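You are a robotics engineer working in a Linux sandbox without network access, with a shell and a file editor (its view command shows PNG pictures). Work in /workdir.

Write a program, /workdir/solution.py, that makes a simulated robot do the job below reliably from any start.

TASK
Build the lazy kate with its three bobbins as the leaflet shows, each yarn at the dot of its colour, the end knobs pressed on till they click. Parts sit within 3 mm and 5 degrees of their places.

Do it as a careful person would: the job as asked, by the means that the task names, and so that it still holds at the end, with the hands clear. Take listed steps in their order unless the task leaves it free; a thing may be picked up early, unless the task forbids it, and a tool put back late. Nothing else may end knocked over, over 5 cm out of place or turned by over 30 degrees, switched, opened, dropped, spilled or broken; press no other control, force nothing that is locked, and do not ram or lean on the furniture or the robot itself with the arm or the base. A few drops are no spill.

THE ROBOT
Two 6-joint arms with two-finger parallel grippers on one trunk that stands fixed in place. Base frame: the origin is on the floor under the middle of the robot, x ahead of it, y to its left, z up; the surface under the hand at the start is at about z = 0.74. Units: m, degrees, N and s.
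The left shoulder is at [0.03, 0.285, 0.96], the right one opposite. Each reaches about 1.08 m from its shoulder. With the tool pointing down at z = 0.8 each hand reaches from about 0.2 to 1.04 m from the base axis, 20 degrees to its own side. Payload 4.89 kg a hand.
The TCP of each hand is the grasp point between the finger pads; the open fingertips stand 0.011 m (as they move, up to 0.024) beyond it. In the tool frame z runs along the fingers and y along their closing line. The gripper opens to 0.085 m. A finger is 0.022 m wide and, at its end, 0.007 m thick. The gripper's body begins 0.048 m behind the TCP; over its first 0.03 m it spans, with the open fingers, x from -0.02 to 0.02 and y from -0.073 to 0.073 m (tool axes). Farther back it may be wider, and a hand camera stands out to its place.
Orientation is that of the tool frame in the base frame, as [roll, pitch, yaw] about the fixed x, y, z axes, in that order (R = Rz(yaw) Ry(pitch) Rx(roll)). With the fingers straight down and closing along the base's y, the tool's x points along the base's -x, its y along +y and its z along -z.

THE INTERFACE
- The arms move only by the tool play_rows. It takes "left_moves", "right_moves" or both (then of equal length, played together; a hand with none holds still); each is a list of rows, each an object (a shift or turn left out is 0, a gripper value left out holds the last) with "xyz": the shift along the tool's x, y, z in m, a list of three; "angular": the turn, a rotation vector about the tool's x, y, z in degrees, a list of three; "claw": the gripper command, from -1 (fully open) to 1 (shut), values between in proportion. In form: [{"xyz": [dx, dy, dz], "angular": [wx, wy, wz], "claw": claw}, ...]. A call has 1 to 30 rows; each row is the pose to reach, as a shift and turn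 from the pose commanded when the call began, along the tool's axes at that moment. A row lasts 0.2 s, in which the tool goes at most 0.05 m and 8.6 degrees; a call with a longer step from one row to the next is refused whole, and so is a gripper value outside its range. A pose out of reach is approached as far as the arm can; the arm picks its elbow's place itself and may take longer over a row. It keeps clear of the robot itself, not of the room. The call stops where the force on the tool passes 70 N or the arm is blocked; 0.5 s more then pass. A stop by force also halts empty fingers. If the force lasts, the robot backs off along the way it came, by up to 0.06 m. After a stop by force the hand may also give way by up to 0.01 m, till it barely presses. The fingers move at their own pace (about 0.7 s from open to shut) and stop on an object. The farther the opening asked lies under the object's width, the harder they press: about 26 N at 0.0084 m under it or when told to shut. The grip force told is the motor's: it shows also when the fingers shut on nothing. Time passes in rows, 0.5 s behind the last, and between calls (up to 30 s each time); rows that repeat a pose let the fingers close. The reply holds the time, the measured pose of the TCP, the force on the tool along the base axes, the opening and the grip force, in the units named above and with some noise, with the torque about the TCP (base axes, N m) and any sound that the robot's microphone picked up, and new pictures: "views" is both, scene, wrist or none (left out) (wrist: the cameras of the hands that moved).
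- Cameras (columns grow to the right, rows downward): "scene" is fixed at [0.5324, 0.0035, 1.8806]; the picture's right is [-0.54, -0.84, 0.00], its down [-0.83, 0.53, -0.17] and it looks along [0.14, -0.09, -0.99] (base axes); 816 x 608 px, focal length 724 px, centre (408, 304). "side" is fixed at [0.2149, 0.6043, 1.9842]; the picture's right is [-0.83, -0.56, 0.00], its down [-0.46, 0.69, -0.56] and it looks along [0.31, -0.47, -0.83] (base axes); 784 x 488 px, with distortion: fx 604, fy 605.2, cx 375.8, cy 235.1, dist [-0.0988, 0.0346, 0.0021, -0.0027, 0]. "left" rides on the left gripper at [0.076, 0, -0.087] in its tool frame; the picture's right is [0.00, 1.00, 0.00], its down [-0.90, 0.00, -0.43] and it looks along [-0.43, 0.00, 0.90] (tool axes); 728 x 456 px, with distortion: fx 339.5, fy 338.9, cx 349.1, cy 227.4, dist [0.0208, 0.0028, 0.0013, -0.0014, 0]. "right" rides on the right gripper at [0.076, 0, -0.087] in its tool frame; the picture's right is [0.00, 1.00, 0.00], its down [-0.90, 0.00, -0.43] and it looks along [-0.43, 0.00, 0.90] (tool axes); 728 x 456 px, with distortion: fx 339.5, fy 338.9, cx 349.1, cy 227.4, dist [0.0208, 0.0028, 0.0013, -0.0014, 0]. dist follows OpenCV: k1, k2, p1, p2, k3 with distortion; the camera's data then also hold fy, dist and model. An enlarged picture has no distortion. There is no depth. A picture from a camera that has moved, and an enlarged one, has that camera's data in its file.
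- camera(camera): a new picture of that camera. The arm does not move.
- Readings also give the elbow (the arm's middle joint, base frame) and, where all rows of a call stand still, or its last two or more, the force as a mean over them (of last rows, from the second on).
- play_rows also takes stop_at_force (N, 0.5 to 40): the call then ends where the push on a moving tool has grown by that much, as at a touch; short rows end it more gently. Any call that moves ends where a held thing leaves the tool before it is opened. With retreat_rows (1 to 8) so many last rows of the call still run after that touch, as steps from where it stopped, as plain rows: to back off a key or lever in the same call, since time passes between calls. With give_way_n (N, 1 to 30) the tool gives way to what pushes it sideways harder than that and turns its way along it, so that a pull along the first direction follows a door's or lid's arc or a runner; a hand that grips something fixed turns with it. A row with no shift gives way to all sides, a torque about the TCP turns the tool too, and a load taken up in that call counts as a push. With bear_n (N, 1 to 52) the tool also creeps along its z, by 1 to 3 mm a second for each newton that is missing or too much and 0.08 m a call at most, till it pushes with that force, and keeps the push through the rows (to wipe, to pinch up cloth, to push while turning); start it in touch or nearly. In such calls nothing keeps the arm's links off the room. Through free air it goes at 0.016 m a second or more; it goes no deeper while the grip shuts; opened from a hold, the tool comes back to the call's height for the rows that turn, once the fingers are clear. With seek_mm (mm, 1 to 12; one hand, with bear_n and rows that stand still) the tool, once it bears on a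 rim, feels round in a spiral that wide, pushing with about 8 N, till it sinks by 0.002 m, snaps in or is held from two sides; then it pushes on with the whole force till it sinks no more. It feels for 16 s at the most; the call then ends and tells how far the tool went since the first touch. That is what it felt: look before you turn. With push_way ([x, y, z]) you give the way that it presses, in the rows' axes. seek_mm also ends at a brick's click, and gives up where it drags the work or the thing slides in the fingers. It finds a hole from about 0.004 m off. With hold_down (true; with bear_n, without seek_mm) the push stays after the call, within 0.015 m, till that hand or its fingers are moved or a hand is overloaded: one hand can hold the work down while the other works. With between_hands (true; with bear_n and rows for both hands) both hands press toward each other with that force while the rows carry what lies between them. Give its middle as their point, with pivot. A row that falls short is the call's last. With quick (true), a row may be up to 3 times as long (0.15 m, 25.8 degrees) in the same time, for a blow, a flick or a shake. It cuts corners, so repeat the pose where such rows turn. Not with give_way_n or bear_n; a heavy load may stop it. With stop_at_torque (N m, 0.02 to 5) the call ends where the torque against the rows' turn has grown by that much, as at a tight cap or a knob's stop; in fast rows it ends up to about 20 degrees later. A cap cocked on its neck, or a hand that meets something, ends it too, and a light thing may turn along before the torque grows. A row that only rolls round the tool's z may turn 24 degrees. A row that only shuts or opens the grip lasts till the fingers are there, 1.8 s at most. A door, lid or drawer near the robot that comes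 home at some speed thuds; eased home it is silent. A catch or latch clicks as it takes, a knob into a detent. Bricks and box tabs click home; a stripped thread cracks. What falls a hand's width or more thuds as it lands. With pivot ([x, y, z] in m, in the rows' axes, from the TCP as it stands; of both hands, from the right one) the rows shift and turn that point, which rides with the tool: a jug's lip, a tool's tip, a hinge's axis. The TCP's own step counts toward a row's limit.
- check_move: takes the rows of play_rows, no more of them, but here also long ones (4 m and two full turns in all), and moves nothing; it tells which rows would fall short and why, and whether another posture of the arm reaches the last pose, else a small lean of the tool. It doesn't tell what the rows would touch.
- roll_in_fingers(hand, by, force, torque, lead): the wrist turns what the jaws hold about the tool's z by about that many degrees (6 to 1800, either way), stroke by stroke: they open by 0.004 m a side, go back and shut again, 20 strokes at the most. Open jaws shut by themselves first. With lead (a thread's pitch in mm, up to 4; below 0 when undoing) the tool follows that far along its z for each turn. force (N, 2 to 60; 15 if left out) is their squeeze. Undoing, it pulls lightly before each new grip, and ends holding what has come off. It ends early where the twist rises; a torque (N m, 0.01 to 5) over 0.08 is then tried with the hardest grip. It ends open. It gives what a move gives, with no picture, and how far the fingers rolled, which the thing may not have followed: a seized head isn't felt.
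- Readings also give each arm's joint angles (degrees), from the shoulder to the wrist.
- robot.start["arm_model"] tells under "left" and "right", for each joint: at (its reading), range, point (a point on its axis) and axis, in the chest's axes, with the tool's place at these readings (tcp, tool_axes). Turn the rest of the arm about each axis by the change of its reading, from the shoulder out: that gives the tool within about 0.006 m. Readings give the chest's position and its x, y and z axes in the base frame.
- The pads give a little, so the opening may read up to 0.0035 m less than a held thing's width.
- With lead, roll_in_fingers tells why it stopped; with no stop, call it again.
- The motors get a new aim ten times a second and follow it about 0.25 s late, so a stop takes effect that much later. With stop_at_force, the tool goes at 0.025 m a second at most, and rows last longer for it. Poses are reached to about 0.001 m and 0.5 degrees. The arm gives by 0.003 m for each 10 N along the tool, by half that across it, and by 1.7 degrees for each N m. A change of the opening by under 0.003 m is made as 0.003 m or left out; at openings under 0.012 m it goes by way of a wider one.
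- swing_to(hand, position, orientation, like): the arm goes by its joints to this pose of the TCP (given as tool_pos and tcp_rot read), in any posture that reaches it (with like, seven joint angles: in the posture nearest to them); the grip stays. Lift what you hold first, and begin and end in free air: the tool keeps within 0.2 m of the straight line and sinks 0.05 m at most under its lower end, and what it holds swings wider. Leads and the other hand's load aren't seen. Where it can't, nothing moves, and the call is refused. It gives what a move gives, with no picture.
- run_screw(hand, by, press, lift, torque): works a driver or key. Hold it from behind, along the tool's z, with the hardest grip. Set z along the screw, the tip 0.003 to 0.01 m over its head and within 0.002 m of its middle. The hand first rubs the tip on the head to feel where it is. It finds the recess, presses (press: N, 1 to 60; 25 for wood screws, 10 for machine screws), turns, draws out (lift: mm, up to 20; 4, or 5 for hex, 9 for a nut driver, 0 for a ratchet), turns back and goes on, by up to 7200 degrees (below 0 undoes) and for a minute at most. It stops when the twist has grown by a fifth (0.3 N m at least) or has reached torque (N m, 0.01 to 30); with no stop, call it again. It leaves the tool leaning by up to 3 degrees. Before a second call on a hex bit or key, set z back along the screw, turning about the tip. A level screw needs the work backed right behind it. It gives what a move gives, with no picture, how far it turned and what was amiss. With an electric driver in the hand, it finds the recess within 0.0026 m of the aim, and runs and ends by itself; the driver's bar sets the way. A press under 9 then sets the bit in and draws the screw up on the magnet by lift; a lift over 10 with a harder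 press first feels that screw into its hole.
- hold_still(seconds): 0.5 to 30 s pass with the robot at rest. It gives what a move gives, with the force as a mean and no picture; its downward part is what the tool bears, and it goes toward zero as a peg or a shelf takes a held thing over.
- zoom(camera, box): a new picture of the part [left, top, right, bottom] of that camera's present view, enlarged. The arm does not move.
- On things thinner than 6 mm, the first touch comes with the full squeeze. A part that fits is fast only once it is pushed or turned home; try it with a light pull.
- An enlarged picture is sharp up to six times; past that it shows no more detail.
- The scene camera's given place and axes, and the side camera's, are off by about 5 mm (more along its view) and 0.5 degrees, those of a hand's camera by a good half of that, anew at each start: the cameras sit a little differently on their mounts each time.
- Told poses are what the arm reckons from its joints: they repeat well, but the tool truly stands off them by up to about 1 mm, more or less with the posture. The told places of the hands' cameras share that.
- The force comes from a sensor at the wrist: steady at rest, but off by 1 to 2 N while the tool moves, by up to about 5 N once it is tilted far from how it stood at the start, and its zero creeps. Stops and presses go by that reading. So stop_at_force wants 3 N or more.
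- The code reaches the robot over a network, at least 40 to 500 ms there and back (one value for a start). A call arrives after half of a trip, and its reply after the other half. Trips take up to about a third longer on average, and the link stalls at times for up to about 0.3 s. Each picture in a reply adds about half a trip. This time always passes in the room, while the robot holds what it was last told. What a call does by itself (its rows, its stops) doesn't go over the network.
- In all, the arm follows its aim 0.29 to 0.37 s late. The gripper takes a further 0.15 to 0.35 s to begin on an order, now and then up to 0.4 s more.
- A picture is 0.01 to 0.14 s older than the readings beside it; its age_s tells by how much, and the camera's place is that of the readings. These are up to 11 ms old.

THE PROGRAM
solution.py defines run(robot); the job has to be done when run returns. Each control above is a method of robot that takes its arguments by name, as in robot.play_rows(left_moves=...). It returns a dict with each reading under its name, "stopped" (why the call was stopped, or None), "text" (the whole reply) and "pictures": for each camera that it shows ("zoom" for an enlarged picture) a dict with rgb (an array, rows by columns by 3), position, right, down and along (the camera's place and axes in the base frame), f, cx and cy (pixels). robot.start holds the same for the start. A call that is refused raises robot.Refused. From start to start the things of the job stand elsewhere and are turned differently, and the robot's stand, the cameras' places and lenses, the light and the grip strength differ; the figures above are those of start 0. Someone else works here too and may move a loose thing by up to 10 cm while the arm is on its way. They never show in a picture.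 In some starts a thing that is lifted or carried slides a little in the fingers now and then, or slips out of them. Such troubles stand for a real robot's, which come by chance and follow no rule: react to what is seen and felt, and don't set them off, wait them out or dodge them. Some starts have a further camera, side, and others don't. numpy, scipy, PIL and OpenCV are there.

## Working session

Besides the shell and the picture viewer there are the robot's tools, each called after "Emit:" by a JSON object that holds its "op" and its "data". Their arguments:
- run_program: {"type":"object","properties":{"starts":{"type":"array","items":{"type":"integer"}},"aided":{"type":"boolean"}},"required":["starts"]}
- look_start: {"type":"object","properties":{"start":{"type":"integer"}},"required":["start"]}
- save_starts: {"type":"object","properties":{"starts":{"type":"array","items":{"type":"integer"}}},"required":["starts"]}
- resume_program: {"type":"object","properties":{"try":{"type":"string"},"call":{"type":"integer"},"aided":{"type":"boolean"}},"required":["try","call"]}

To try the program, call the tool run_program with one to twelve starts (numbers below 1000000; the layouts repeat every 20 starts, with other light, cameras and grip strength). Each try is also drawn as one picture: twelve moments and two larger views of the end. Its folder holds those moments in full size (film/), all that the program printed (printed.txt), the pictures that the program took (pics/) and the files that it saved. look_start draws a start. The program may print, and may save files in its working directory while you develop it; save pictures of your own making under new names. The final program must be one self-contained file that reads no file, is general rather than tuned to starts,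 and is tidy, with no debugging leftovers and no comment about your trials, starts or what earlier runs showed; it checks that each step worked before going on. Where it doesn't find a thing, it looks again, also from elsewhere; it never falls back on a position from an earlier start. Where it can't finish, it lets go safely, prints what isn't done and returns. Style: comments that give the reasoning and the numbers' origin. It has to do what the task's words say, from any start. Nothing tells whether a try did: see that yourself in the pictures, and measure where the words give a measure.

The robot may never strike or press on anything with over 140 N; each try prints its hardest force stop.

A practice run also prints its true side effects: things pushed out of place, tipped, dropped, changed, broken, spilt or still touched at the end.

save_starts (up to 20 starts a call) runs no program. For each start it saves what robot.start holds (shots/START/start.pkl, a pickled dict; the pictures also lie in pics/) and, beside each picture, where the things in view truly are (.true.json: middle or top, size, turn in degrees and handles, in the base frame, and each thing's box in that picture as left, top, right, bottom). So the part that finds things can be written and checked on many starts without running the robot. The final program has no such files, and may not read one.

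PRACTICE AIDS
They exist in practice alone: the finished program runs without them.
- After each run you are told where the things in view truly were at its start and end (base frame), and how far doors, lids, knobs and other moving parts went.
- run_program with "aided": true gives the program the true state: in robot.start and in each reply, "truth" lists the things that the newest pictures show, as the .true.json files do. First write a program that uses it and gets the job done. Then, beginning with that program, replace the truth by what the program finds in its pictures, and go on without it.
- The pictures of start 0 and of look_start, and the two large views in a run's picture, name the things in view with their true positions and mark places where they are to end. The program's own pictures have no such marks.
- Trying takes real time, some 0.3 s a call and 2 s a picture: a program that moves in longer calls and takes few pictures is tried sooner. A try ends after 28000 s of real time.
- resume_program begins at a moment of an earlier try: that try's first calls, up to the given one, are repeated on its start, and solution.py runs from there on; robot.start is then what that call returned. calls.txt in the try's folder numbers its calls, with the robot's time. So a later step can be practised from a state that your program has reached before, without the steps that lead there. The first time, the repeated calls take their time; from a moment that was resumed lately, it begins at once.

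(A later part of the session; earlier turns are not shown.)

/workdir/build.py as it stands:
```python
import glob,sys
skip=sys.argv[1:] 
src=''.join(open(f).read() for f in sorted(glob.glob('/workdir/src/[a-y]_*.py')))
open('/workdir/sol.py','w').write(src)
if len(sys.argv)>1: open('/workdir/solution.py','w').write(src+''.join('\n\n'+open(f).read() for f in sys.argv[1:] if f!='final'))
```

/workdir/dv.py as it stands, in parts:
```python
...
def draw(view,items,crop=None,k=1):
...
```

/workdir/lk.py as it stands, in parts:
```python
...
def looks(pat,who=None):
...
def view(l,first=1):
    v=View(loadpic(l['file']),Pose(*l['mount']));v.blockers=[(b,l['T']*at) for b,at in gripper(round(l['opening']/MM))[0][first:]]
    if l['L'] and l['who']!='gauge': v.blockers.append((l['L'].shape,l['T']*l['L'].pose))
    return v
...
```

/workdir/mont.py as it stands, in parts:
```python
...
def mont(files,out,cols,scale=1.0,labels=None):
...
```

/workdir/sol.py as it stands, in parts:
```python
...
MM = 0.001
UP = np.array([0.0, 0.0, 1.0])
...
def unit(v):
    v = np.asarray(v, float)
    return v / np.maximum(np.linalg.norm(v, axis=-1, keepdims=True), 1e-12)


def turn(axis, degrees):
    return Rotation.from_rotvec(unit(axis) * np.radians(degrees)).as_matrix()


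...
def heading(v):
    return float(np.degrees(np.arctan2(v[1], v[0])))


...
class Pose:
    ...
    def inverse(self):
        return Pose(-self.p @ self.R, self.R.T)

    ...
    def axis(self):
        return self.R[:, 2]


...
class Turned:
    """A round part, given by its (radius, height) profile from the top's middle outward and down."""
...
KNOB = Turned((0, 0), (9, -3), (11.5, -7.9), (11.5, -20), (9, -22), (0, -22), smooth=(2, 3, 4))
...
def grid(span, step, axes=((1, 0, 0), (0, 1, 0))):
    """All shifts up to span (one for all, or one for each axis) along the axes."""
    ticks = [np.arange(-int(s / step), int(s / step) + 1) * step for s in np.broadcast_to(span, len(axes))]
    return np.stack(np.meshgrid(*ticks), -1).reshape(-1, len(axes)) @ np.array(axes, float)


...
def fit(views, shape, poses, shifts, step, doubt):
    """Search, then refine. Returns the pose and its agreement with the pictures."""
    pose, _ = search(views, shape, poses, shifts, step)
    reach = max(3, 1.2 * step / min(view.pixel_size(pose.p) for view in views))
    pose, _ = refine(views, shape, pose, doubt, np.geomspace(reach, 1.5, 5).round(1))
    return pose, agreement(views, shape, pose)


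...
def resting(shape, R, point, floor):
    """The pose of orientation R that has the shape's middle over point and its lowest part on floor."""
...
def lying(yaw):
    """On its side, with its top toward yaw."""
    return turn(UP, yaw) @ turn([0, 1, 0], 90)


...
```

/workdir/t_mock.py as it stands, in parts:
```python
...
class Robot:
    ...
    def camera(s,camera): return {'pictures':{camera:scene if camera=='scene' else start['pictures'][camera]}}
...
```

View /workdir/runs/023_start162/film.png

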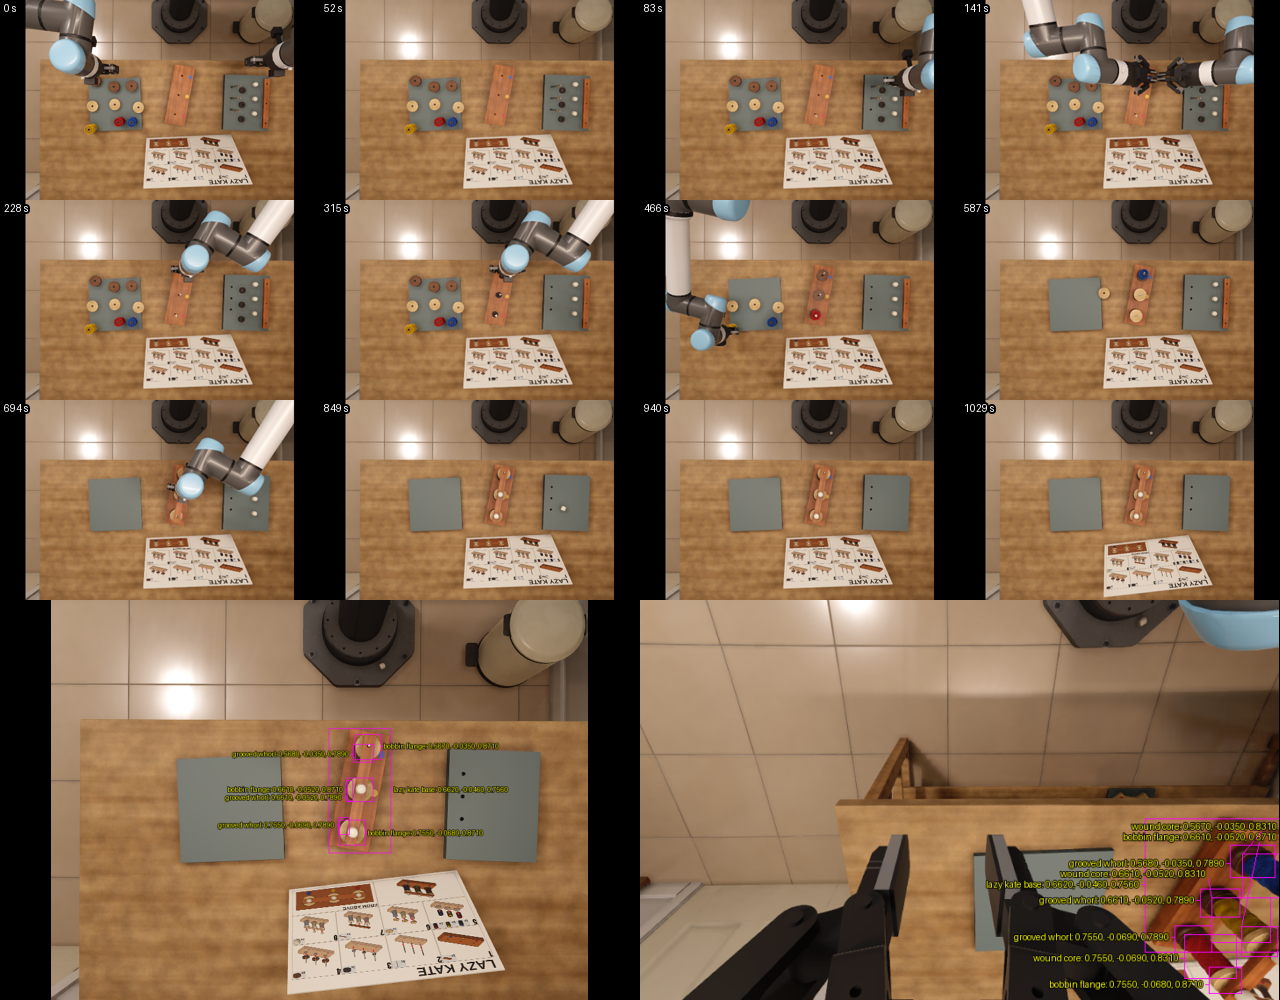

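```bash
cd /workdir && cat mont.py dv.py | head -80; cat > t_a.py <<'E'
from lk import *
L=[l for l in looks('023_start162') if l['n']>=430 and l['n']<=570 and l['who'] in('pick','gauge')]
print([(l['n'],l['who']) for l in L])
from PIL import Image
ims=[cv2.resize(np.array(Image.open(l['file']).convert('RGB')),(400,250)) for l in L]
for im,l in zip(ims,L): cv2.putText(im,f"{l['n']} {l['who']}",(5,15),0,0.5,(255,255,0),1)
while len(ims)%4: ims.append(ims[0]*0)
Image.fromarray(np.vstack([np.hstack(ims[i:i+4]) for i in range(0,len(ims),4)])).save('m.png')
E
python t_a.py
```

```text
import sys,cv2,numpy as np
def mont(files,out,cols,scale=1.0,labels=None):
    ims=[cv2.imread(f) if isinstance(f,str) else f for f in files]
    ims=[cv2.resize(i,None,fx=scale,fy=scale,interpolation=cv2.INTER_AREA if scale<1 else cv2.INTER_CUBIC) for i in ims]
    h=max(i.shape[0] for i in ims);w=max(i.shape[1] for i in ims)
    rows=(len(ims)+cols-1)//cols
    M=np.zeros((h*rows,w*cols,3),np.uint8)
    for k,i in enumerate(ims):
        r,c=divmod(k,cols);M[r*h:r*h+i.shape[0],c*w:c*w+i.shape[1]]=i
        l=labels[k] if labels else (files[k][-28:] if isinstance(files[k],str) else str(k))
        cv2.putText(M,str(l),(c*w+4,r*h+14),0,0.45,(0,255,0),1)
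    cv2.imwrite(out,M)
if __name__=='__main__':
    mont(sys.argv[4:],sys.argv[1],int(sys.argv[2]),float(sys.argv[3]))
import numpy as np, cv2, json, pickle
from scipy.spatial.transform import Rotation as Rot
np.set_printoptions(precision=4,suppress=True,linewidth=200)
def loadpic(f):
    d=json.load(open(f.replace('.png','.json')));d['rgb']=cv2.imread(f)[:,:,::-1].copy();return d
class V:
    def __init__(s,d):
        s.rgb=d['rgb'];s.C=np.array(d['position'],float);s.A=np.array([d['right'],d['down'],d['along']],float).T
        s.f=np.array([d['f'],d.get('fy',d['f'])]);s.c=np.array([d['cx'],d['cy']]);s.dist=d.get('dist')
    def proj(s,P):
        q=(np.asarray(P)-s.C)@s.A;x=q[...,0]/q[...,2];y=q[...,1]/q[...,2]
        if s.dist is not None:
            k1,k2,p1,p2,k3=s.dist;r=x*x+y*y;g=1+r*(k1+r*(k2+r*k3))
            x,y=x*g+2*p1*x*y+p2*(r+2*x*x),y*g+p1*(r+2*y*y)+2*p2*x*y
        return np.stack([x,y],-1)*s.f+s.c
    def plane(s,uv,z):
        d=s.A@np.r_[(np.array(uv)-s.c)/s.f,1];return s.C+d*(z-s.C[2])/d[2]
    def ortho(s,c,half,res,ex=(1,0,0),ey=(0,1,0)):
        g=np.arange(-half,half+1e-9,res);X,Y=np.meshgrid(g,g)
        uv=s.proj(np.array(c)+X[...,None]*np.array(ex)+Y[...,None]*np.array(ey)).astype(np.float32)
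        return cv2.remap(s.rgb,uv[...,0],uv[...,1],cv2.INTER_CUBIC)
import glob,re
def truth(s):
    T={}
    for f in glob.glob(f'/workdir/shots/{s%20}/pics/*.true.json'):
        for t in json.load(open(f))['things']: T[(t['name'],tuple(t['centre']))]=t
    return list(T.values())
def draw(view,items,crop=None,k=1):
    im=cv2.resize(view.rgb[:,:,::-1].astype(np.uint8),None,fx=k,fy=k,interpolation=cv2.INTER_CUBIC);allp=[]
    for shape,pose in items:
        _,px,_=view.edges_of(shape,pose);allp.append(px)
        for u in px: cv2.circle(im,tuple(int(round(x*16)) for x in (u+0.5)*k-0.5),10,(0,255,0),-1,cv2.LINE_AA,4)
    if crop and len(np.concatenate(allp)):
        a=np.concatenate(allp)*k;lo=np.maximum(a.min(0)-crop,0).astype(int);hi=(a.max(0)+crop).astype(int);im=im[lo[1]:hi[1],lo[0]:hi[0]]
    return im
[(431, 'pick'), (434, 'pick'), (439, 'gauge'), (454, 'pick'), (457, 'pick'), (462, 'gauge'), (473, 'pick'), (476, 'pick'), (487, 'pick'), (490, 'pick'), (495, 'pick'), (498, 'pick'), (508, 'pick'), (511, 'pick'), (516, 'gauge'), (522, 'gauge'), (566, 'pick')]
```

View /workdir/m.png

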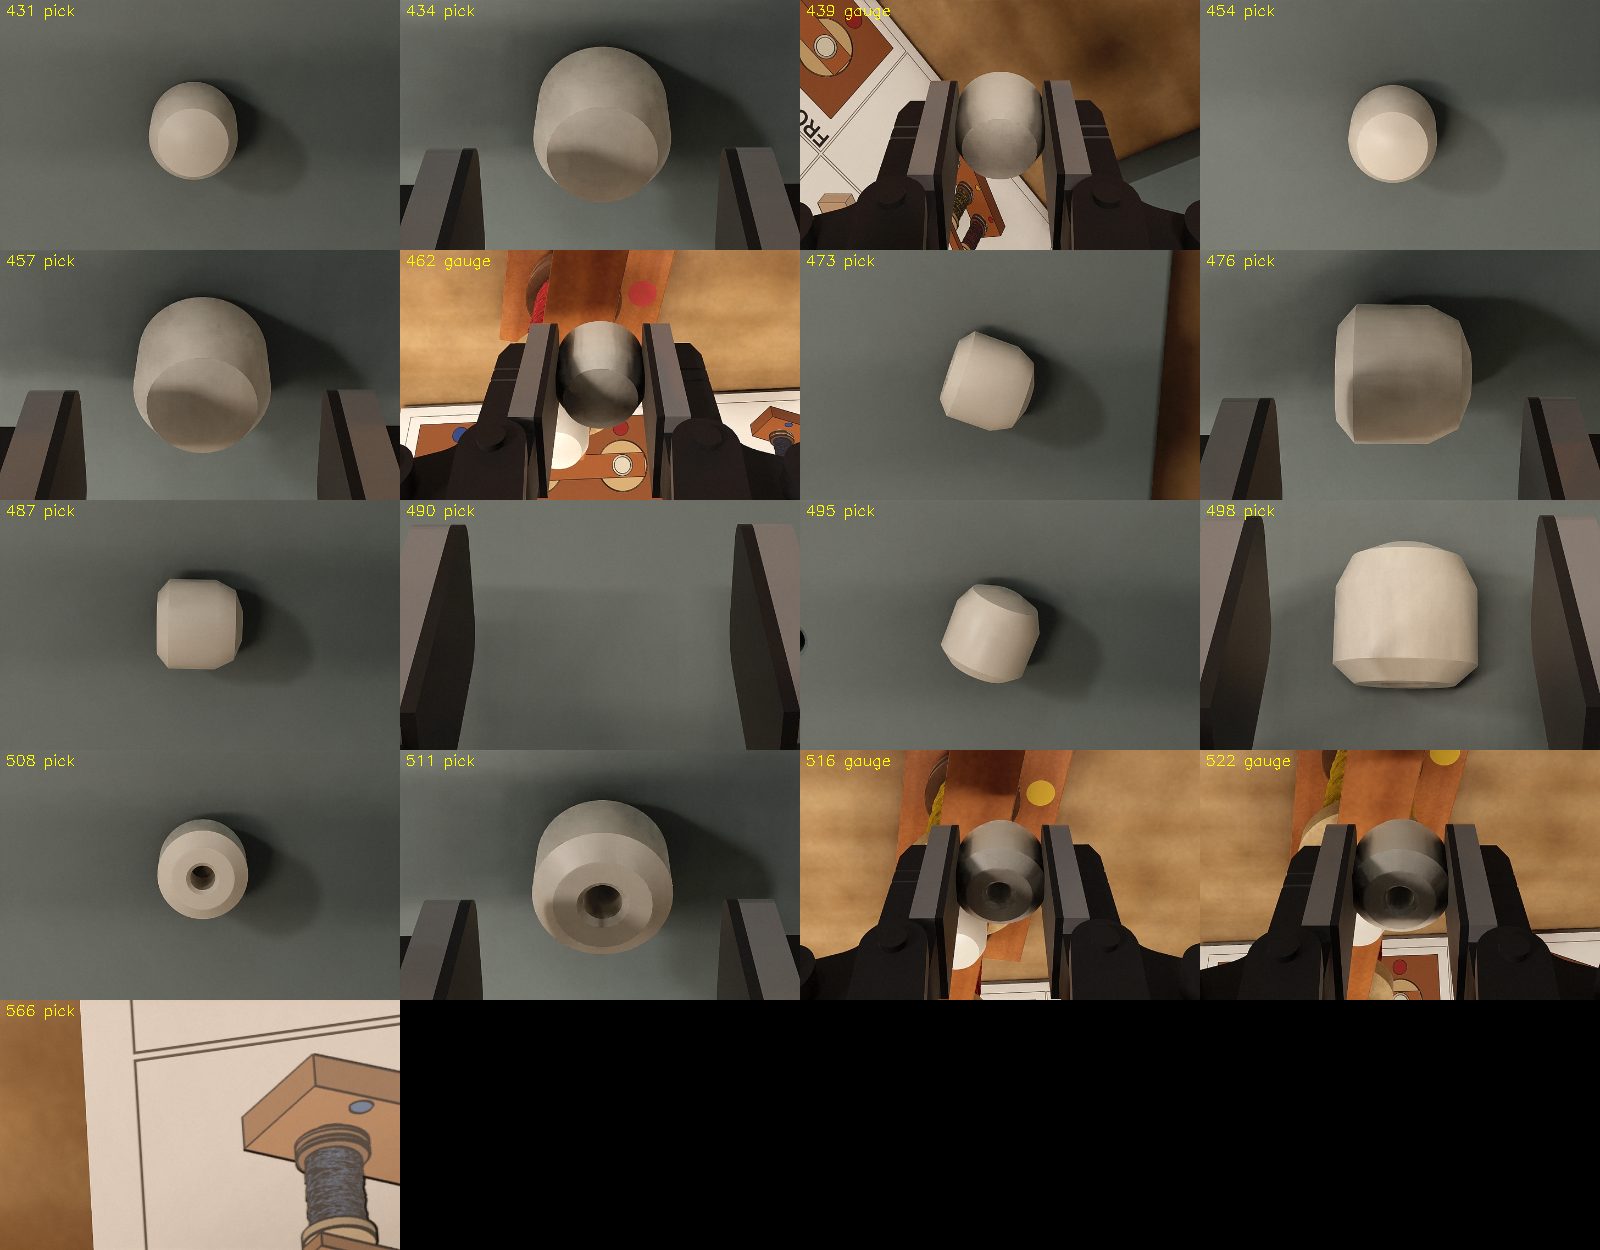

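```bash
cd /workdir && cat > t_a.py <<'E'
from lk import *
import sol
L={l['n']:l for l in looks('023_start162') if l['n']>=430 and l['n']<=530 and l['who'] in('pick','gauge')}
def mk(x): return Turned((0,0),(x[0],-x[1]),(11.5,-x[2]),(11.5,-x[3]),(x[4],-22),(3.8,-22),(3,-21),smooth=(),sunk=(5,6))
cases=[((431,434),(0.6767,0.3151),'up'),((454,457),(0.6066,0.3169),'up'),((473,476),(0.7557,0.3397),'ly'),((487,),(0.68,0.299),'ly'),((495,498),(0.7245,0.2593),'ly'),((508,511),(0.677,0.2998),'down')]
for prof in ([9,3,7.9,20,9],[8.5,2,7,19,8.5],[8.5,1.6,6.6,18.8,8.4]):
  K=mk(prof);ims=[]
  for ns,xy,kind in cases:
    vs=[view(L[n]) for n in ns]
    res=[]
    for name,turns in (('up',[np.eye(3)]),('down',[turn([1,0,0],180)]),('ly',[lying(w) for w in range(0,360,10)])):
        for vv in (vs[:1],vs):
            poses=[resting(K,R,np.r_[xy,0],0.768) for R in turns]
            p,s=fit(vv,K,poses,grid(5*MM,0.7*MM),0.7*MM,[2*MM,2*MM,MM,3,3,8])
            res.append(f'{name} {s:.2f} h{heading(p.axis):.0f}' if name=='ly' else f'{name} {s:.2f}')
        if name==kind: ims+=[cv2.resize(draw(v,[(K,p)]),(400,250)) for v in vs]
    print(prof,ns,kind,res)
mont(ims,'m.png',4)
E
python build.py; python t_a.py
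```

```text
[9, 3, 7.9, 20, 9] (431, 434) up ['up 0.67', 'up 0.56', 'down 0.39', 'down 0.23', 'ly 0.19 h70', 'ly 0.15 h79']
[9, 3, 7.9, 20, 9] (454, 457) up ['up 0.66', 'up 0.57', 'down 0.39', 'down 0.28', 'ly 0.18 h-51', 'ly 0.19 h-39']
[9, 3, 7.9, 20, 9] (473, 476) ly ['up 0.41', 'up 0.36', 'down 0.28', 'down 0.18', 'ly 0.32 h69', 'ly 0.30 h70']
[9, 3, 7.9, 20, 9] (487,) ly ['up 0.41', 'up 0.41', 'down 0.28', 'down 0.28', 'ly 0.29 h89', 'ly 0.29 h89']
[9, 3, 7.9, 20, 9] (495, 498) ly ['up 0.39', 'up 0.35', 'down 0.26', 'down 0.21', 'ly 0.43 h159', 'ly 0.36 h159']
[9, 3, 7.9, 20, 9] (508, 511) down ['up 0.54', 'up 0.56', 'down 0.55', 'down 0.48', 'ly 0.22 h81', 'ly 0.16 h-179']
[8.5, 2, 7, 19, 8.5] (431, 434) up ['up 0.58', 'up 0.50', 'down 0.42', 'down 0.23', 'ly 0.21 h70', 'ly 0.19 h79']
[8.5, 2, 7, 19, 8.5] (454, 457) up ['up 0.58', 'up 0.50', 'down 0.41', 'down 0.27', 'ly 0.22 h-39', 'ly 0.20 h-180']
[8.5, 2, 7, 19, 8.5] (473, 476) ly ['up 0.38', 'up 0.36', 'down 0.28', 'down 0.23', 'ly 0.45 h70', 'ly 0.40 h70']
[8.5, 2, 7, 19, 8.5] (487,) ly ['up 0.41', 'up 0.41', 'down 0.29', 'down 0.29', 'ly 0.39 h89', 'ly 0.39 h89']
[8.5, 2, 7, 19, 8.5] (495, 498) ly ['up 0.38', 'up 0.31', 'down 0.25', 'down 0.22', 'ly 0.48 h159', 'ly 0.44 h159']
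[8.5, 2, 7, 19, 8.5] (508, 511) down ['up 0.61', 'up 0.61', 'down 0.59', 'down 0.53', 'ly 0.18 h-180', 'ly 0.18 h-179']
[8.5, 1.6, 6.6, 18.8, 8.4] (431, 434) up ['up 0.59', 'up 0.50', 'down 0.42', 'down 0.22', 'ly 0.21 h71', 'ly 0.20 h78']
[8.5, 1.6, 6.6, 18.8, 8.4] (454, 457) up ['up 0.58', 'up 0.51', 'down 0.42', 'down 0.27', 'ly 0.21 h-39', 'ly 0.22 h-38']
[8.5, 1.6, 6.6, 18.8, 8.4] (473, 476) ly ['up 0.39', 'up 0.35', 'down 0.27', 'down 0.23', 'ly 0.46 h70', 'ly 0.42 h70']
[8.5, 1.6, 6.6, 18.8, 8.4] (487,) ly ['up 0.42', 'up 0.42', 'down 0.29', 'down 0.29', 'ly 0.40 h89', 'ly 0.40 h89']
[8.5, 1.6, 6.6, 18.8, 8.4] (495, 498) ly ['up 0.37', 'up 0.31', 'down 0.25', 'down 0.22', 'ly 0.47 h159', 'ly 0.47 h159']
[8.5, 1.6, 6.6, 18.8, 8.4] (508, 511) down ['up 0.61', 'up 0.61', 'down 0.62', 'down 0.56', 'ly 0.24 h-170', 'ly 0.18 h-179']
```

View /workdir/m.png

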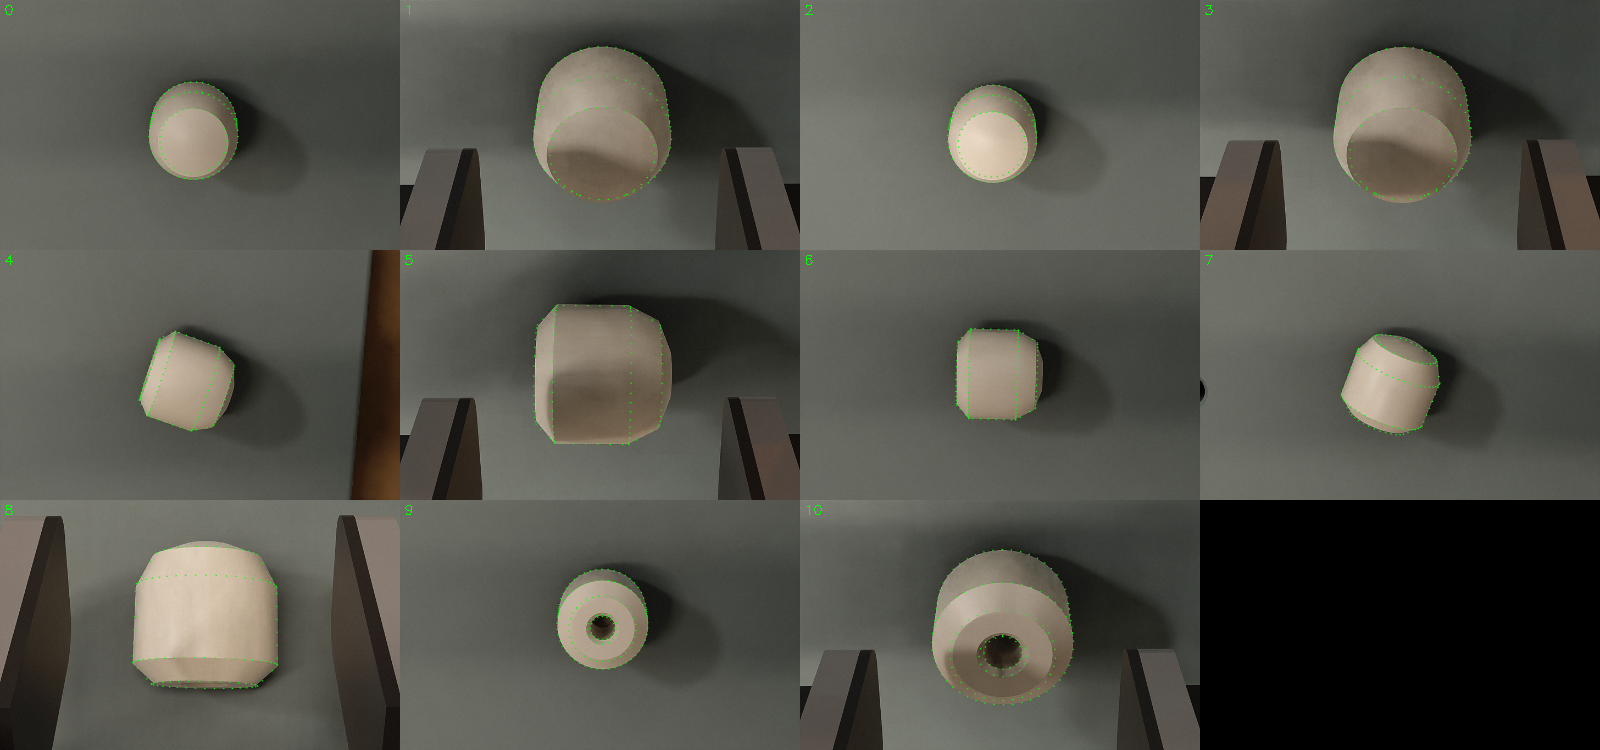

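```bash
cd /workdir && cat > t_a.py <<'E'
from lk import *
import sol
L={l['n']:l for l in looks('023_start162') if l['n']>=430 and l['n']<=530 and l['who'] in('pick','gauge')}
def mk(x): return Turned((0,0),(x[0],-x[1]),(11.5,-x[2]),(11.5,-x[3]),(x[4],-22),(x[5],-22),(3,-21),smooth=(2,),sunk=(5,6))
cases=[((431,434),(0.6767,0.3151),'up',0),((454,457),(0.6066,0.3169),'up',0),((473,476),(0.7557,0.3397),'ly',70),((487,),(0.68,0.299),'ly',89),((495,498),(0.7245,0.2593),'ly',159),((508,511),(0.677,0.2998),'down',0)]
V={n:view(l) for n,l in L.items()}
def sc(x):
    K=mk(x);out=[]
    for ns,xy,kind,h in cases:
        R={'up':np.eye(3),'down':turn([1,0,0],180),'ly':lying(h)}[kind]
        p,s=fit([V[n] for n in ns],K,[resting(K,R,np.r_[xy,0],0.768)],grid(2*MM,0.5*MM),0.5*MM,[2*MM,2*MM,MM,2,2,3]);out.append(s)
    return out
x=np.array([8.8,2.2,7,19,8.5,3.8]);best=sum(sc(x))
for st in (0.4,0.2,0.2,0.1):
    for i in range(6):
        for d in (1,-1):
            while 1:
                y=x.copy();y[i]+=d*st;s=sum(sc(y))
                if s>best+0.003: x,best=y,s
                else: break
    print(x,best,np.round(sc(x),2))
K=mk(x)
for ns,xy,kind,h in cases:
    vs=[V[n] for n in ns];res=[]
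    for name,turns in (('up',[np.eye(3)]),('down',[turn([1,0,0],180)]),('ly',[lying(w) for w in range(0,360,15)])):
        for vv in (vs[:1],vs):
            poses=[resting(K,R,np.r_[xy,0],0.768) for R in turns]
            p,s=fit(vv,K,poses,grid(8*MM,1.5*MM),1.5*MM,[3*MM]*3+[8]*3)
            res.append(f'{name} {s:.2f} h{heading(p.axis):.0f}' if name=='ly' else f'{name} {s:.2f}')
    print(ns,kind,res)
E
python t_a.py
```

```text
[ 9.2  1.8  7.  19.   7.7  4.2] 3.6851786375045776 [0.64 0.65 0.57 0.59 0.59 0.64]
[ 9.   2.   7.  19.   7.9  4.2] 3.7717639207839966 [0.67 0.68 0.59 0.59 0.6  0.65]
[ 9.   1.8  6.8 18.8  7.9  4.2] 3.7912909388542175 [0.67 0.68 0.6  0.59 0.61 0.65]
[ 9.   1.8  6.8 18.9  7.9  4.2] 3.8014948964118958 [0.67 0.68 0.6  0.6  0.61 0.65]
(431, 434) up ['up 0.75', 'up 0.67', 'down 0.41', 'down 0.32', 'ly 0.27 h-106', 'ly 0.20 h-88']
(454, 457) up ['up 0.75', 'up 0.68', 'down 0.41', 'down 0.33', 'ly 0.32 h167', 'ly 0.20 h-76']
(473, 476) ly ['up 0.40', 'up 0.34', 'down 0.24', 'down 0.25', 'ly 0.28 h165', 'ly 0.26 h165']
(487,) ly ['up 0.43', 'up 0.43', 'down 0.27', 'down 0.27', 'ly 0.60 h89', 'ly 0.60 h89']
(495, 498) ly ['up 0.42', 'up 0.38', 'down 0.27', 'down 0.22', 'ly 0.64 h159', 'ly 0.32 h-104']
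(508, 511) down ['up 0.54', 'up 0.53', 'down 0.69', 'down 0.65', 'ly 0.23 h-91', 'ly 0.21 h-92']
```

```bash
cd /workdir && cat > t_a.py <<'E'
from lk import *
K2=Turned((0,0),(9,-1.8),(11.5,-6.8),(11.5,-18.9),(7.9,-22),(4.2,-22),(3,-21),smooth=(2,),sunk=(5,6))
for l in looks('011_start11[3-9]',['gauge']):
    if not l['L'] or l['L'].name!='knob': continue
    v=view(l,4);held=l['T']*l['L'].pose;closing=l['T'].R[:,1];sight=unit(held.p-v.camera.p);ways=[np.cross(sight,closing),closing,5*sight]
    o=[]
    for K in (KNOB,K2):
        p,s=fit([v],K,[held],grid(np.array([2,1.6,0])*MM,0.4*MM,ways),0.4*MM,[1.5*MM]*3+[1.5]*3)
        o.append((s,(l['T'].inverse()*p)(-0.022*UP)*1000,np.degrees((l['T'].inverse()*p).axis[:2])))
    print(l['run'],l['n'],(l['L'].foot*1000).round(1),*[f'| {s:.2f} {p.round(1)} {a.round(1)}' for s,p,a in o])
E
python t_a.py; grep -h -A16 "add \['knob'" runs/011_start11[3-9]/log.txt | grep -c . ; grep -h "lower depth .* of 14" runs/011_*/log.txt | head -40
```

```text
113 328 [ 0.9  0.  27.7] | 0.57 [ 1.  -0.3 27.2] [-0.  -0.4] | 0.58 [ 1.  -0.3 28.3] [ 0.1 -0.4]
113 348 [ 0.7  0.  28. ] | 0.65 [ 0.8 -0.3 27.9] [-0.3  0.2] | 0.65 [ 0.7 -0.3 29.1] [-0.2  0.2]
113 369 [-0.   0.  28.3] | 0.65 [ 0.7 -0.1 27.2] [-0.1 -0.1] | 0.66 [ 0.6 -0.1 28.4] [ 0.  -0.1]
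114 359 [ 0.9  0.  28.1] | 0.62 [ 0.2  0.8 28.6] [-0. -0.] | 0.62 [ 0.1  0.8 29.8] [ 0.1 -0. ]
114 382 [-0.4  0.  27.9] | 0.59 [-0.4  1.6 28.4] [ 0.1 -0.1] | 0.59 [-0.5  1.6 29.5] [ 0.3 -0.1]
114 405 [-0.1  0.  27.3] | 0.61 [-0.5  1.1 27.4] [0.1 0.5] | 0.61 [-0.5  1.1 28.6] [0.3 0.5]
115 310 [ 0.   0.  27.4] | 0.62 [ 0.2  0.9 27. ] [ 0.  -0.1] | 0.62 [ 0.1  0.9 28.2] [ 0.2 -0.1]
115 329 [-0.5  0.  27.7] | 0.60 [-0.8  1.1 27.5] [0.2 0.1] | 0.60 [-0.8  1.1 28.6] [0.4 0.2]
115 352 [-1.8  0.  28.6] | 0.55 [-2.2  0.1 28.5] [15.1 -0.5] | 0.55 [-2.5  0.1 29.4] [15.2 -0.5]
116 312 [ 0.1  0.  27.6] | 0.53 [ 0.3  0.4 27.4] [-0.  -0.1] | 0.53 [ 0.2  0.4 28.5] [ 0.2 -0.1]
116 332 [-0.3  0.  27.5] | 0.56 [-0.5 -0.1 27.6] [0.1 0.1] | 0.56 [-0.5 -0.1 28.8] [0.3 0.1]
116 355 [ 0.9  0.  28.9] | 0.52 [ 0.8 -0.3 29. ] [-14.9  -0. ] | 0.53 [ 0.9 -0.3 30.3] [-14.7   0. ]
117 301 [ 1.1  0.  29. ] | 0.56 [ 0.9  1.  29. ] [-14.7  -0.2] | 0.56 [ 1.   1.  30.3] [-14.6  -0.1]
117 320 [-0.6  0.  28.4] | 0.61 [-0.5  0.9 28.1] [ 0.3 -0.3] | 0.62 [-0.6  0.9 29.3] [ 0.5 -0.3]
117 340 [ 0.1  0.  27.6] | 0.62 [-0.3  1.1 27.7] [-0.1 -0.2] | 0.62 [-0.4  1.1 28.9] [ 0.1 -0.2]
118 374 [-0.4  0.  27.6] | 0.56 [-1.   1.6 27.7] [-0.  -0.1] | 0.56 [-1.1  1.6 28.9] [ 0.1 -0. ]
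118 397 [-0.8  0.  27.7] | 0.64 [-0.9  1.2 27.6] [0.1 0.1] | 0.64 [-0.9  1.2 28.8] [0.3 0.1]
118 417 [-0.8  0.  27.9] | 0.64 [-0.3  1.2 27.5] [-0.5  0.2] | 0.64 [-0.4  1.2 28.8] [-0.4  0.2]
119 313 [ 0.4  0.  28. ] | 0.61 [ 0.2  0.4 27.8] [-0.1 -0.1] | 0.62 [ 0.1  0.4 29. ] [ 0.1 -0.1]
119 332 [-0.6  0.  27.4] | 0.60 [-0.4  0.  26.7] [ 0.1 -0. ] | 0.62 [-0.4  0.  27.8] [ 0.3 -0. ]
119 355 [ 1.1  0.  28.3] | 0.62 [ 0.9  0.  28.3] [-14.7  -0. ] | 0.62 [ 1.1  0.  29.6] [-14.6   0. ]
377
    lower depth 10.9 of 14.0 off [-0.8  0.3]
    lower depth 11.3 of 14.0 off [-0.1  0.2]
    lower depth 11.3 of 14.0 off [-0.2 -0.1]
    lower depth 11.1 of 14.0 off [-0.5 -0.7]
    lower depth 11.0 of 14.0 off [-0.6  0.2]
    lower depth 11.0 of 14.0 off [-0.3 -0.3]
    lower depth 12.0 of 14.0 off [-0.4  0. ]
    lower depth 11.2 of 14.0 off [0.1 0.1]
    lower depth 11.3 of 14.0 off [-0.   0.1]
    lower depth 11.5 of 14.0 off [-0.1  0.1]
    lower depth 11.4 of 14.0 off [-0.6  0.6]
    lower depth 11.6 of 14.0 off [-0.3 -0. ]
    lower depth 11.2 of 14.0 off [-0.6  0.2]
    lower depth 11.5 of 14.0 off [-0.5 -0.1]
    lower depth 11.1 of 14.0 off [-0.6 -0.1]
    lower depth 10.9 of 14.0 off [-0.3  0.1]
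    lower depth 11.3 of 14.0 off [-0.6  0.3]
    lower depth 11.1 of 14.0 off [-0.3  0.2]
    lower depth 11.3 of 14.0 off [-0.4  0.1]
    lower depth 11.6 of 14.0 off [0.  0.6]
    lower depth 11.4 of 14.0 off [-0.8 -0.2]
    lower depth 11.3 of 14.0 off [-0.5  0.5]
    lower depth 11.3 of 14.0 off [-0.2  0.1]
    lower depth 11.4 of 14.0 off [-1.1 -0. ]
    lower depth 11.8 of 14.0 off [-0.7  0.2]
    lower depth 11.6 of 14.0 off [-0.2  0.3]
    lower depth 11.9 of 14.0 off [-0.9  0.2]
    lower depth 10.9 of 14.0 off [-0.1  0.3]
    lower depth 11.2 of 14.0 off [0.1 0.3]
    lower depth 11.4 of 14.0 off [-0.4  0.2]
    lower depth 11.3 of 14.0 off [0.  0.1]
    lower depth 11.7 of 14.0 off [-0.2 -0.2]
    lower depth 11.6 of 14.0 off [-0.7  0.2]
```

```bash
cd /workdir && cat > t_a.py <<'E'
from lk import *
import sol
L={l['n']:l for l in looks('023_start162') if l['n']>=430 and l['n']<=530 and l['who'] in('pick','gauge')}
def mk(x): return Turned((0,0),(x[0],-x[1]),(x[7],-x[2]),(x[7],-x[3]),(x[4],-x[6]),(x[5],-x[6]),(3,1-x[6]),smooth=(2,),sunk=(5,6))
cases=[((431,434),(0.6767,0.3151),'up',0),((454,457),(0.6066,0.3169),'up',0),((473,476),(0.7557,0.3397),'ly',70),((487,),(0.68,0.299),'ly',89),((495,498),(0.7245,0.2593),'ly',159),((508,511),(0.677,0.2998),'down',0)]
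V={n:view(l) for n,l in L.items()}
def sc(x,show=False):
    K=mk(x);out=[]
    for ns,xy,kind,h in cases:
        R={'up':np.eye(3),'down':turn([1,0,0],180),'ly':lying(h)}[kind]
        p,s=fit([V[n] for n in ns],K,[resting(K,R,np.r_[xy,0],0.768)],grid(2*MM,0.5*MM),0.5*MM,[2*MM,2*MM,3*MM,2,2,3]);out.append(s)
        if show: print(ns,kind,round(s,2),'lowest',p(K.hull)[:,2].min().round(4),'top',p(K.hull)[:,2].max().round(4),p.axis)
    return out
x=np.array([9,1.8,6.8,18.9,7.9,4.2,22,11.5]);best=sum(sc(x,1))
for st in (0.3,0.15):
    for i in (6,7,0,1,2,3,4):
        for d in (1,-1):
            while 1:
                y=x.copy();y[i]+=d*st;s=sum(sc(y))
                if s>best+0.003: x,best=y,s
                else: break
    print(x,best,np.round(sc(x),2))
sc(x,1)
E
python t_a.py; grep -h "    prepare" runs/023_start162/log.txt | cut -c1-100
```

```text
(431, 434) up 0.67 lowest 0.7667 top 0.7887 [-0.  0.  1.]
(454, 457) up 0.68 lowest 0.7667 top 0.7887 [-0.  0.  1.]
(473, 476) ly 0.6 lowest 0.766 top 0.789 [0.34 0.94 0.  ]
(487,) ly 0.6 lowest 0.7661 top 0.7891 [0.02 1.   0.  ]
(495, 498) ly 0.61 lowest 0.7666 top 0.7896 [-0.93  0.36  0.  ]
(508, 511) down 0.65 lowest 0.7674 top 0.7895 [ 0. -0. -1.]
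[ 9.   1.8  6.8 18.9  7.9  4.2 22.  11.5] 3.8036869764328003 [0.67 0.68 0.6  0.6  0.61 0.65]
[ 9.   1.8  6.8 18.9  7.9  4.2 22.  11.5] 3.8036869764328003 [0.67 0.68 0.6  0.6  0.61 0.65]
(431, 434) up 0.67 lowest 0.7667 top 0.7887 [-0.  0.  1.]
(454, 457) up 0.68 lowest 0.7667 top 0.7887 [-0.  0.  1.]
(473, 476) ly 0.6 lowest 0.766 top 0.789 [0.34 0.94 0.  ]
(487,) ly 0.6 lowest 0.7661 top 0.7891 [0.02 1.   0.  ]
(495, 498) ly 0.61 lowest 0.7666 top 0.7896 [-0.93  0.36  0.  ]
(508, 511) down 0.65 lowest 0.7674 top 0.7895 [ 0. -0. -1.]
    prepare (['red', 'yellow', 'blue'], np.float64(0.7396687289814512), 'base [ 0.661 -0.046  0.756]
```

```bash
cd /workdir && for s in 160 161 165; do echo == $s; grep -n "DROP\|left the fingers" runs/023_start$s/log.txt | tail -3; grep "    prepare" runs/023_start$s/log.txt | cut -c1-200;  grep "calibrate" runs/023_start$s/log.txt | grep array; ls runs/023_start$s/pics/*scene.png | tr '\n' ' '; grep "look_round" runs/023_start$s/log.txt | tail -1 | cut -c1-1500; done; cat t_mock.py
```

```text
== 160
233:!! DROP washer 7 14 [0.6849 0.084  0.9651]
343:!! DROP whorl 11 14 [ 0.7324 -0.0022  0.9619]
422:!! DROP whorl 4 14 [ 0.64   -0.3773  0.9613]
    prepare (['red', 'yellow', 'blue'], np.float64(0.7393380857020624), 'base [ 0.648 -0.033  0.755] 1.00 | thick tray [0.732 0.307 0.753] 0.47 | thin tray [ 0.71  -0.374  0.745] 0.33 | rod [0.757 0.2
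    calibrate (array([ 0.3806, -0.2679,  0.4479]), array([ 0.1446, -0.1824, -0.315 ]), array([ 0.6538, -0.0354,  0.7724]), -126.8177226619975)
    calibrate (array([-0.3511, -3.3766,  3.5607]), array([ 0.0599,  0.126 , -0.3673]), array([ 0.6531, -0.0365,  0.7713]), -126.90124295479373)
runs/023_start160/pics/000_scene.png runs/023_start160/pics/004_scene.png runs/023_start160/pics/033_scene.png runs/023_start160/pics/089_scene.png runs/023_start160/pics/165_scene.png runs/023_start160/pics/176_scene.png runs/023_start160/pics/185_scene.png runs/023_start160/pics/238_scene.png runs/023_start160/pics/251_scene.png runs/023_start160/pics/284_scene.png runs/023_start160/pics/307_scene.png runs/023_start160/pics/308_scene.png runs/023_start160/pics/312_scene.png runs/023_start160/pics/332_scene.png runs/023_start160/pics/333_scene.png runs/023_start160/pics/337_scene.png     look_round base [ 0.649 -0.032  0.755] 1.00 | rod [0.711 0.04  0.826] 1.00 | rod [ 0.654 -0.036  0.826] 1.00 | rod [ 0.597 -0.112  0.826] 1.00 | washer [0.711 0.04  0.776] 1.00 | washer [ 0.654 -0.036  0.776] 1.00 | washer [ 0.597 -0.112  0.776] 1.00 | whorl [0.711 0.04  0.787] 1.00 | whorl [ 0.654 -0.036  0.787] 1.00 | thick tray [0.732 0.307 0.753] 0.50 | thin tray [ 0.71  -0.374  0.745] 0.40 | flange [ 0.713 -0.359  0.756] 0.59 | flange [ 0.704 -0.476  0.756] 0.58 | flange [ 0.694 -0.262  0.756] 0.56 | bar [0.744 0.397 0.773] 0.46 | knob [0.647 0.355 0.778] 0.53 | knob [0.786 0.336 0.778] 0.52 | knob [0.717 0.345 0.778] 0.47 | red core [ 0.798 -0.368  0.786] 0.62 | yellow core [ 0.865 -0.44   0.774] 0.55 | blue core [ 0.77  -0.256  0.786] 0.54 | leaflet [ 0.986 -0.134  0.868] 1.00
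== 161
143:!! DROP rod 4 11 [0.6536 0.2418 1.0629]
414:!! DROP red core 5 12 [ 0.74  -0.122  1.005]
662:!! DROP flange 7 9 [0.5872 0.0535 0.9595]
    prepare (['red', 'yellow', 'blue'], np.float64(0.7386866848905383), 'base [0.637 0.096 0.755] 1.00 | thick tray [0.641 0.379 0.753] 0.45 | thin tray [ 0.659 -0.266  0.745] 0.31 | rod [0.587 0.442 
    calibrate (array([-2.2779, -0.0919, -1.5973]), array([0.0085, 0.0175, 0.0634]), array([0.6397, 0.0909, 0.7724]), -156.688917169434)
    calibrate (array([ 3.0578, -1.7467, -2.8474]), array([0.0134, 0.0363, 0.1698]), array([0.6394, 0.0901, 0.7707]), -157.16348744529043)
runs/023_start161/pics/000_scene.png runs/023_start161/pics/004_scene.png runs/023_start161/pics/033_scene.png runs/023_start161/pics/069_scene.png runs/023_start161/pics/109_scene.png runs/023_start161/pics/156_scene.png runs/023_start161/pics/276_scene.png runs/023_start161/pics/424_scene.png runs/023_start161/pics/430_scene.png runs/023_start161/pics/434_scene.png runs/023_start161/pics/454_scene.png runs/023_start161/pics/455_scene.png runs/023_start161/pics/459_scene.png     look_round base [0.637 0.095 0.755] 1.00 | rod [0.727 0.126 0.826] 1.00 | rod [0.64  0.09  0.826] 1.00 | rod [0.552 0.053 0.826] 1.00 | washer [0.727 0.126 0.775] 1.00 | washer [0.64  0.09  0.775] 1.00 | washer [0.552 0.053 0.775] 1.00 | whorl [0.727 0.126 0.787] 1.00 | whorl [0.64  0.09  0.787] 1.00 | whorl [0.552 0.053 0.787] 1.00 | red core [0.727 0.126 0.829] 1.00 | blue core [0.552 0.053 0.829] 1.00 | yellow core [0.64  0.09  0.829] 1.00 | flange [0.727 0.126 0.869] 1.00 | flange [0.64  0.09  0.869] 1.00 | thick tray [0.641 0.379 0.753] 0.48 | thin tray [ 0.659 -0.266  0.745] 0.58 | bar [0.617 0.465 0.773] 0.49 | knob [0.546 0.389 0.778] 0.53 | knob [0.681 0.426 0.778] 0.52 | knob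 [0.613 0.407 0.778] 0.51 | leaflet [0.953 0.059 0.868] 1.00
== 165
483:!! DROP blue core 0 8 [ 0.7898 -0.1821  0.9238]
542:!! DROP flange 9 12 [0.6352 0.052  0.9613]
601:!! DROP flange 5 9 [ 0.7082 -0.0484  0.9609]
    prepare (['red', 'yellow', 'blue'], np.float64(0.7398442909943505), 'base [0.661 0.03  0.756] 1.00 | thick tray [0.693 0.336 0.754] 0.44 | thin tray [ 0.709 -0.274  0.746] 0.39 | rod [0.65  0.407 
    calibrate (array([-0.4281,  1.3506, -3.066 ]), array([ 0.1264,  0.3144, -0.5116]), array([0.6638, 0.0355, 0.7718]), -38.705896406258816)
    calibrate (array([-1.1906,  2.5196,  7.0247]), array([ 0.205 ,  0.1914, -0.198 ]), array([0.6646, 0.0347, 0.7718]), -39.096225992404015)
runs/023_start165/pics/000_scene.png runs/023_start165/pics/004_scene.png runs/023_start165/pics/033_scene.png runs/023_start165/pics/049_scene.png runs/023_start165/pics/157_scene.png runs/023_start165/pics/247_scene.png runs/023_start165/pics/317_scene.png runs/023_start165/pics/353_scene.png runs/023_start165/pics/388_scene.png runs/023_start165/pics/402_scene.png runs/023_start165/pics/414_scene.png runs/023_start165/pics/440_scene.png runs/023_start165/pics/448_scene.png runs/023_start165/pics/459_scene.png     look_round base [0.661 0.03  0.756] 1.00 | rod [0.591 0.094 0.827] 1.00 | rod [0.664 0.035 0.827] 1.00 | rod [ 0.738 -0.025  0.827] 1.00 | washer [0.591 0.094 0.776] 1.00 | washer [0.664 0.035 0.776] 1.00 | washer [ 0.738 -0.025  0.776] 1.00 | whorl [0.591 0.094 0.788] 1.00 | whorl [0.664 0.035 0.788] 1.00 | whorl [ 0.738 -0.025  0.788] 1.00 | red core [0.591 0.094 0.83 ] 1.00 | yellow core [0.664 0.035 0.83 ] 1.00 | blue core [ 0.738 -0.025  0.83 ] 1.00 | flange [0.591 0.094 0.87 ] 1.00 | thick tray [0.693 0.336 0.754] 0.47 | thin tray [ 0.709 -0.274  0.746] 0.64 | flange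 [ 0.72  -0.085  0.745] 0.48 | bar [0.684 0.426 0.774] 0.45 | knob [0.738 0.376 0.779] 0.48 | knob [0.599 0.362 0.779] 0.48 | knob [0.669 0.369 0.779] 0.47 | flange [ 0.727 -0.08   0.777] 0.42 | flange [ 0.621 -0.005  0.745] 0.13 | leaflet [0.995 0.    0.869] 1.00
from dv import *
import sys,os
os.makedirs('/tmp/mock',exist_ok=True)
src=open('sol.py').read();S=int(sys.argv[1])
start=pickle.load(open(f'shots/{S}/start.pkl','rb'));scene=loadpic(sorted(glob.glob(f'runs/004_start{S}/pics/*_scene.png'))[-1]);tr=truth(S)
exec(src)
class Robot:
    class Refused(Exception):pass
    def __init__(s):
        s.start=start;s.r={k:v for k,v in start.items() if k!='pictures'};s.r['text']='heard: snap';s.r['stopped']=None;s.t=0
    def play_rows(s,**k):
        side='left' if 'left_moves' in k else 'right';rows=k[side+'_moves'];assert 0<len(rows)<=30
        P=Pose(s.r[side+'_tool_pos'],Rotation.from_euler('xyz',s.r[side+'_tcp_rot'],degrees=True).as_matrix());last=P
        for r in rows:
            Q=P*Pose(r['xyz'],Rotation.from_rotvec(r['angular'],degrees=True).as_matrix());d=last.offset_to(Q);assert np.linalg.norm(d[:3])<=.05 and np.degrees(np.linalg.norm(d[3:]))<=8.6;last=Q
            w_=Q([0,0,-.242])-[.06,.42*(1 if side=='left' else -1),.96];s.far=max(getattr(s,'far',0),np.linalg.norm(w_))
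            if np.linalg.norm(w_)>.906: LOG('FAR',round(np.linalg.norm(w_),3))
            if 'claw' in r:
                w=(1-r['claw'])/2*.085;s.r[side+'_width']=w if w>0 else max(0,s.r[side+'_width']-SPARE)
        s.t+=len(rows)*.2+1;s.r['time']=round(s.t,1)
        s.r[side+'_tool_pos']=Q.p;s.r[side+'_tcp_rot']=Rotation.from_matrix(Q.R).as_euler('xyz',degrees=True);return dict(s.r)
    def hold_still(s,seconds): return dict(s.r)
    def check_move(s,**k): return {'text':'ok'}
    def camera(s,camera): return {'pictures':{camera:scene if camera=='scene' else start['pictures'][camera]}}
    def zoom(s,camera,box): return {'pictures':{'zoom':start['pictures'][camera]}}
real=fit
def fit(views,shape,poses,shifts,step,doubt):
    poses=list(poses)
    if views[0].size[0]==scene['rgb'].shape[1] and views[0].camera.p[2]>1.5: return real(views,shape,poses,shifts,step,doubt)
    return poses[len(poses)//2],0.6
def cal(s,h):
    t=[t for t in tr if 'base' in t['name']][0];Q=turn(UP,t['yaw']);s.table.base=Pose(np.r_[t['centre'][:2],0.772]+Q@[0,0.006,0],Q)
    v=View(scene);p,_=real([v],BASE,[s.table.base],grid(.024,.002),.002,[.01,.01,.015,.5,.5,1]);v.camera=s.table.base*p.inverse()*v.camera
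    return [v]
Job.calibrate=cal
Job.locate=lambda s,v,t,span:t
_new=clearance
def old(tool, opening, things):
    boxes, points = gripper(round(opening / MM))
    points = tool(points)
    things = [thing for thing in things if thing.hull[:, 2].max() > points[:, 2].min()]
    if not things:
        return 1.0
    hulls = tool.inverse()(np.concatenate([thing.hull for thing in things]))
    return min([thing.distance(points).min() for thing in things] + [box.distance(hulls - at.p).min() for box, at in boxes])
if len(sys.argv)>2: clearance=old
os.chdir('/tmp/mock');exec(open('/workdir/src/z_log.py').read().replace("'log.txt'",f"'log{S}{sys.argv[2] if len(sys.argv)>2 else str()}.txt'"))
R=Robot();run(R);print(S,R.t,R.far,time.process_time())
```

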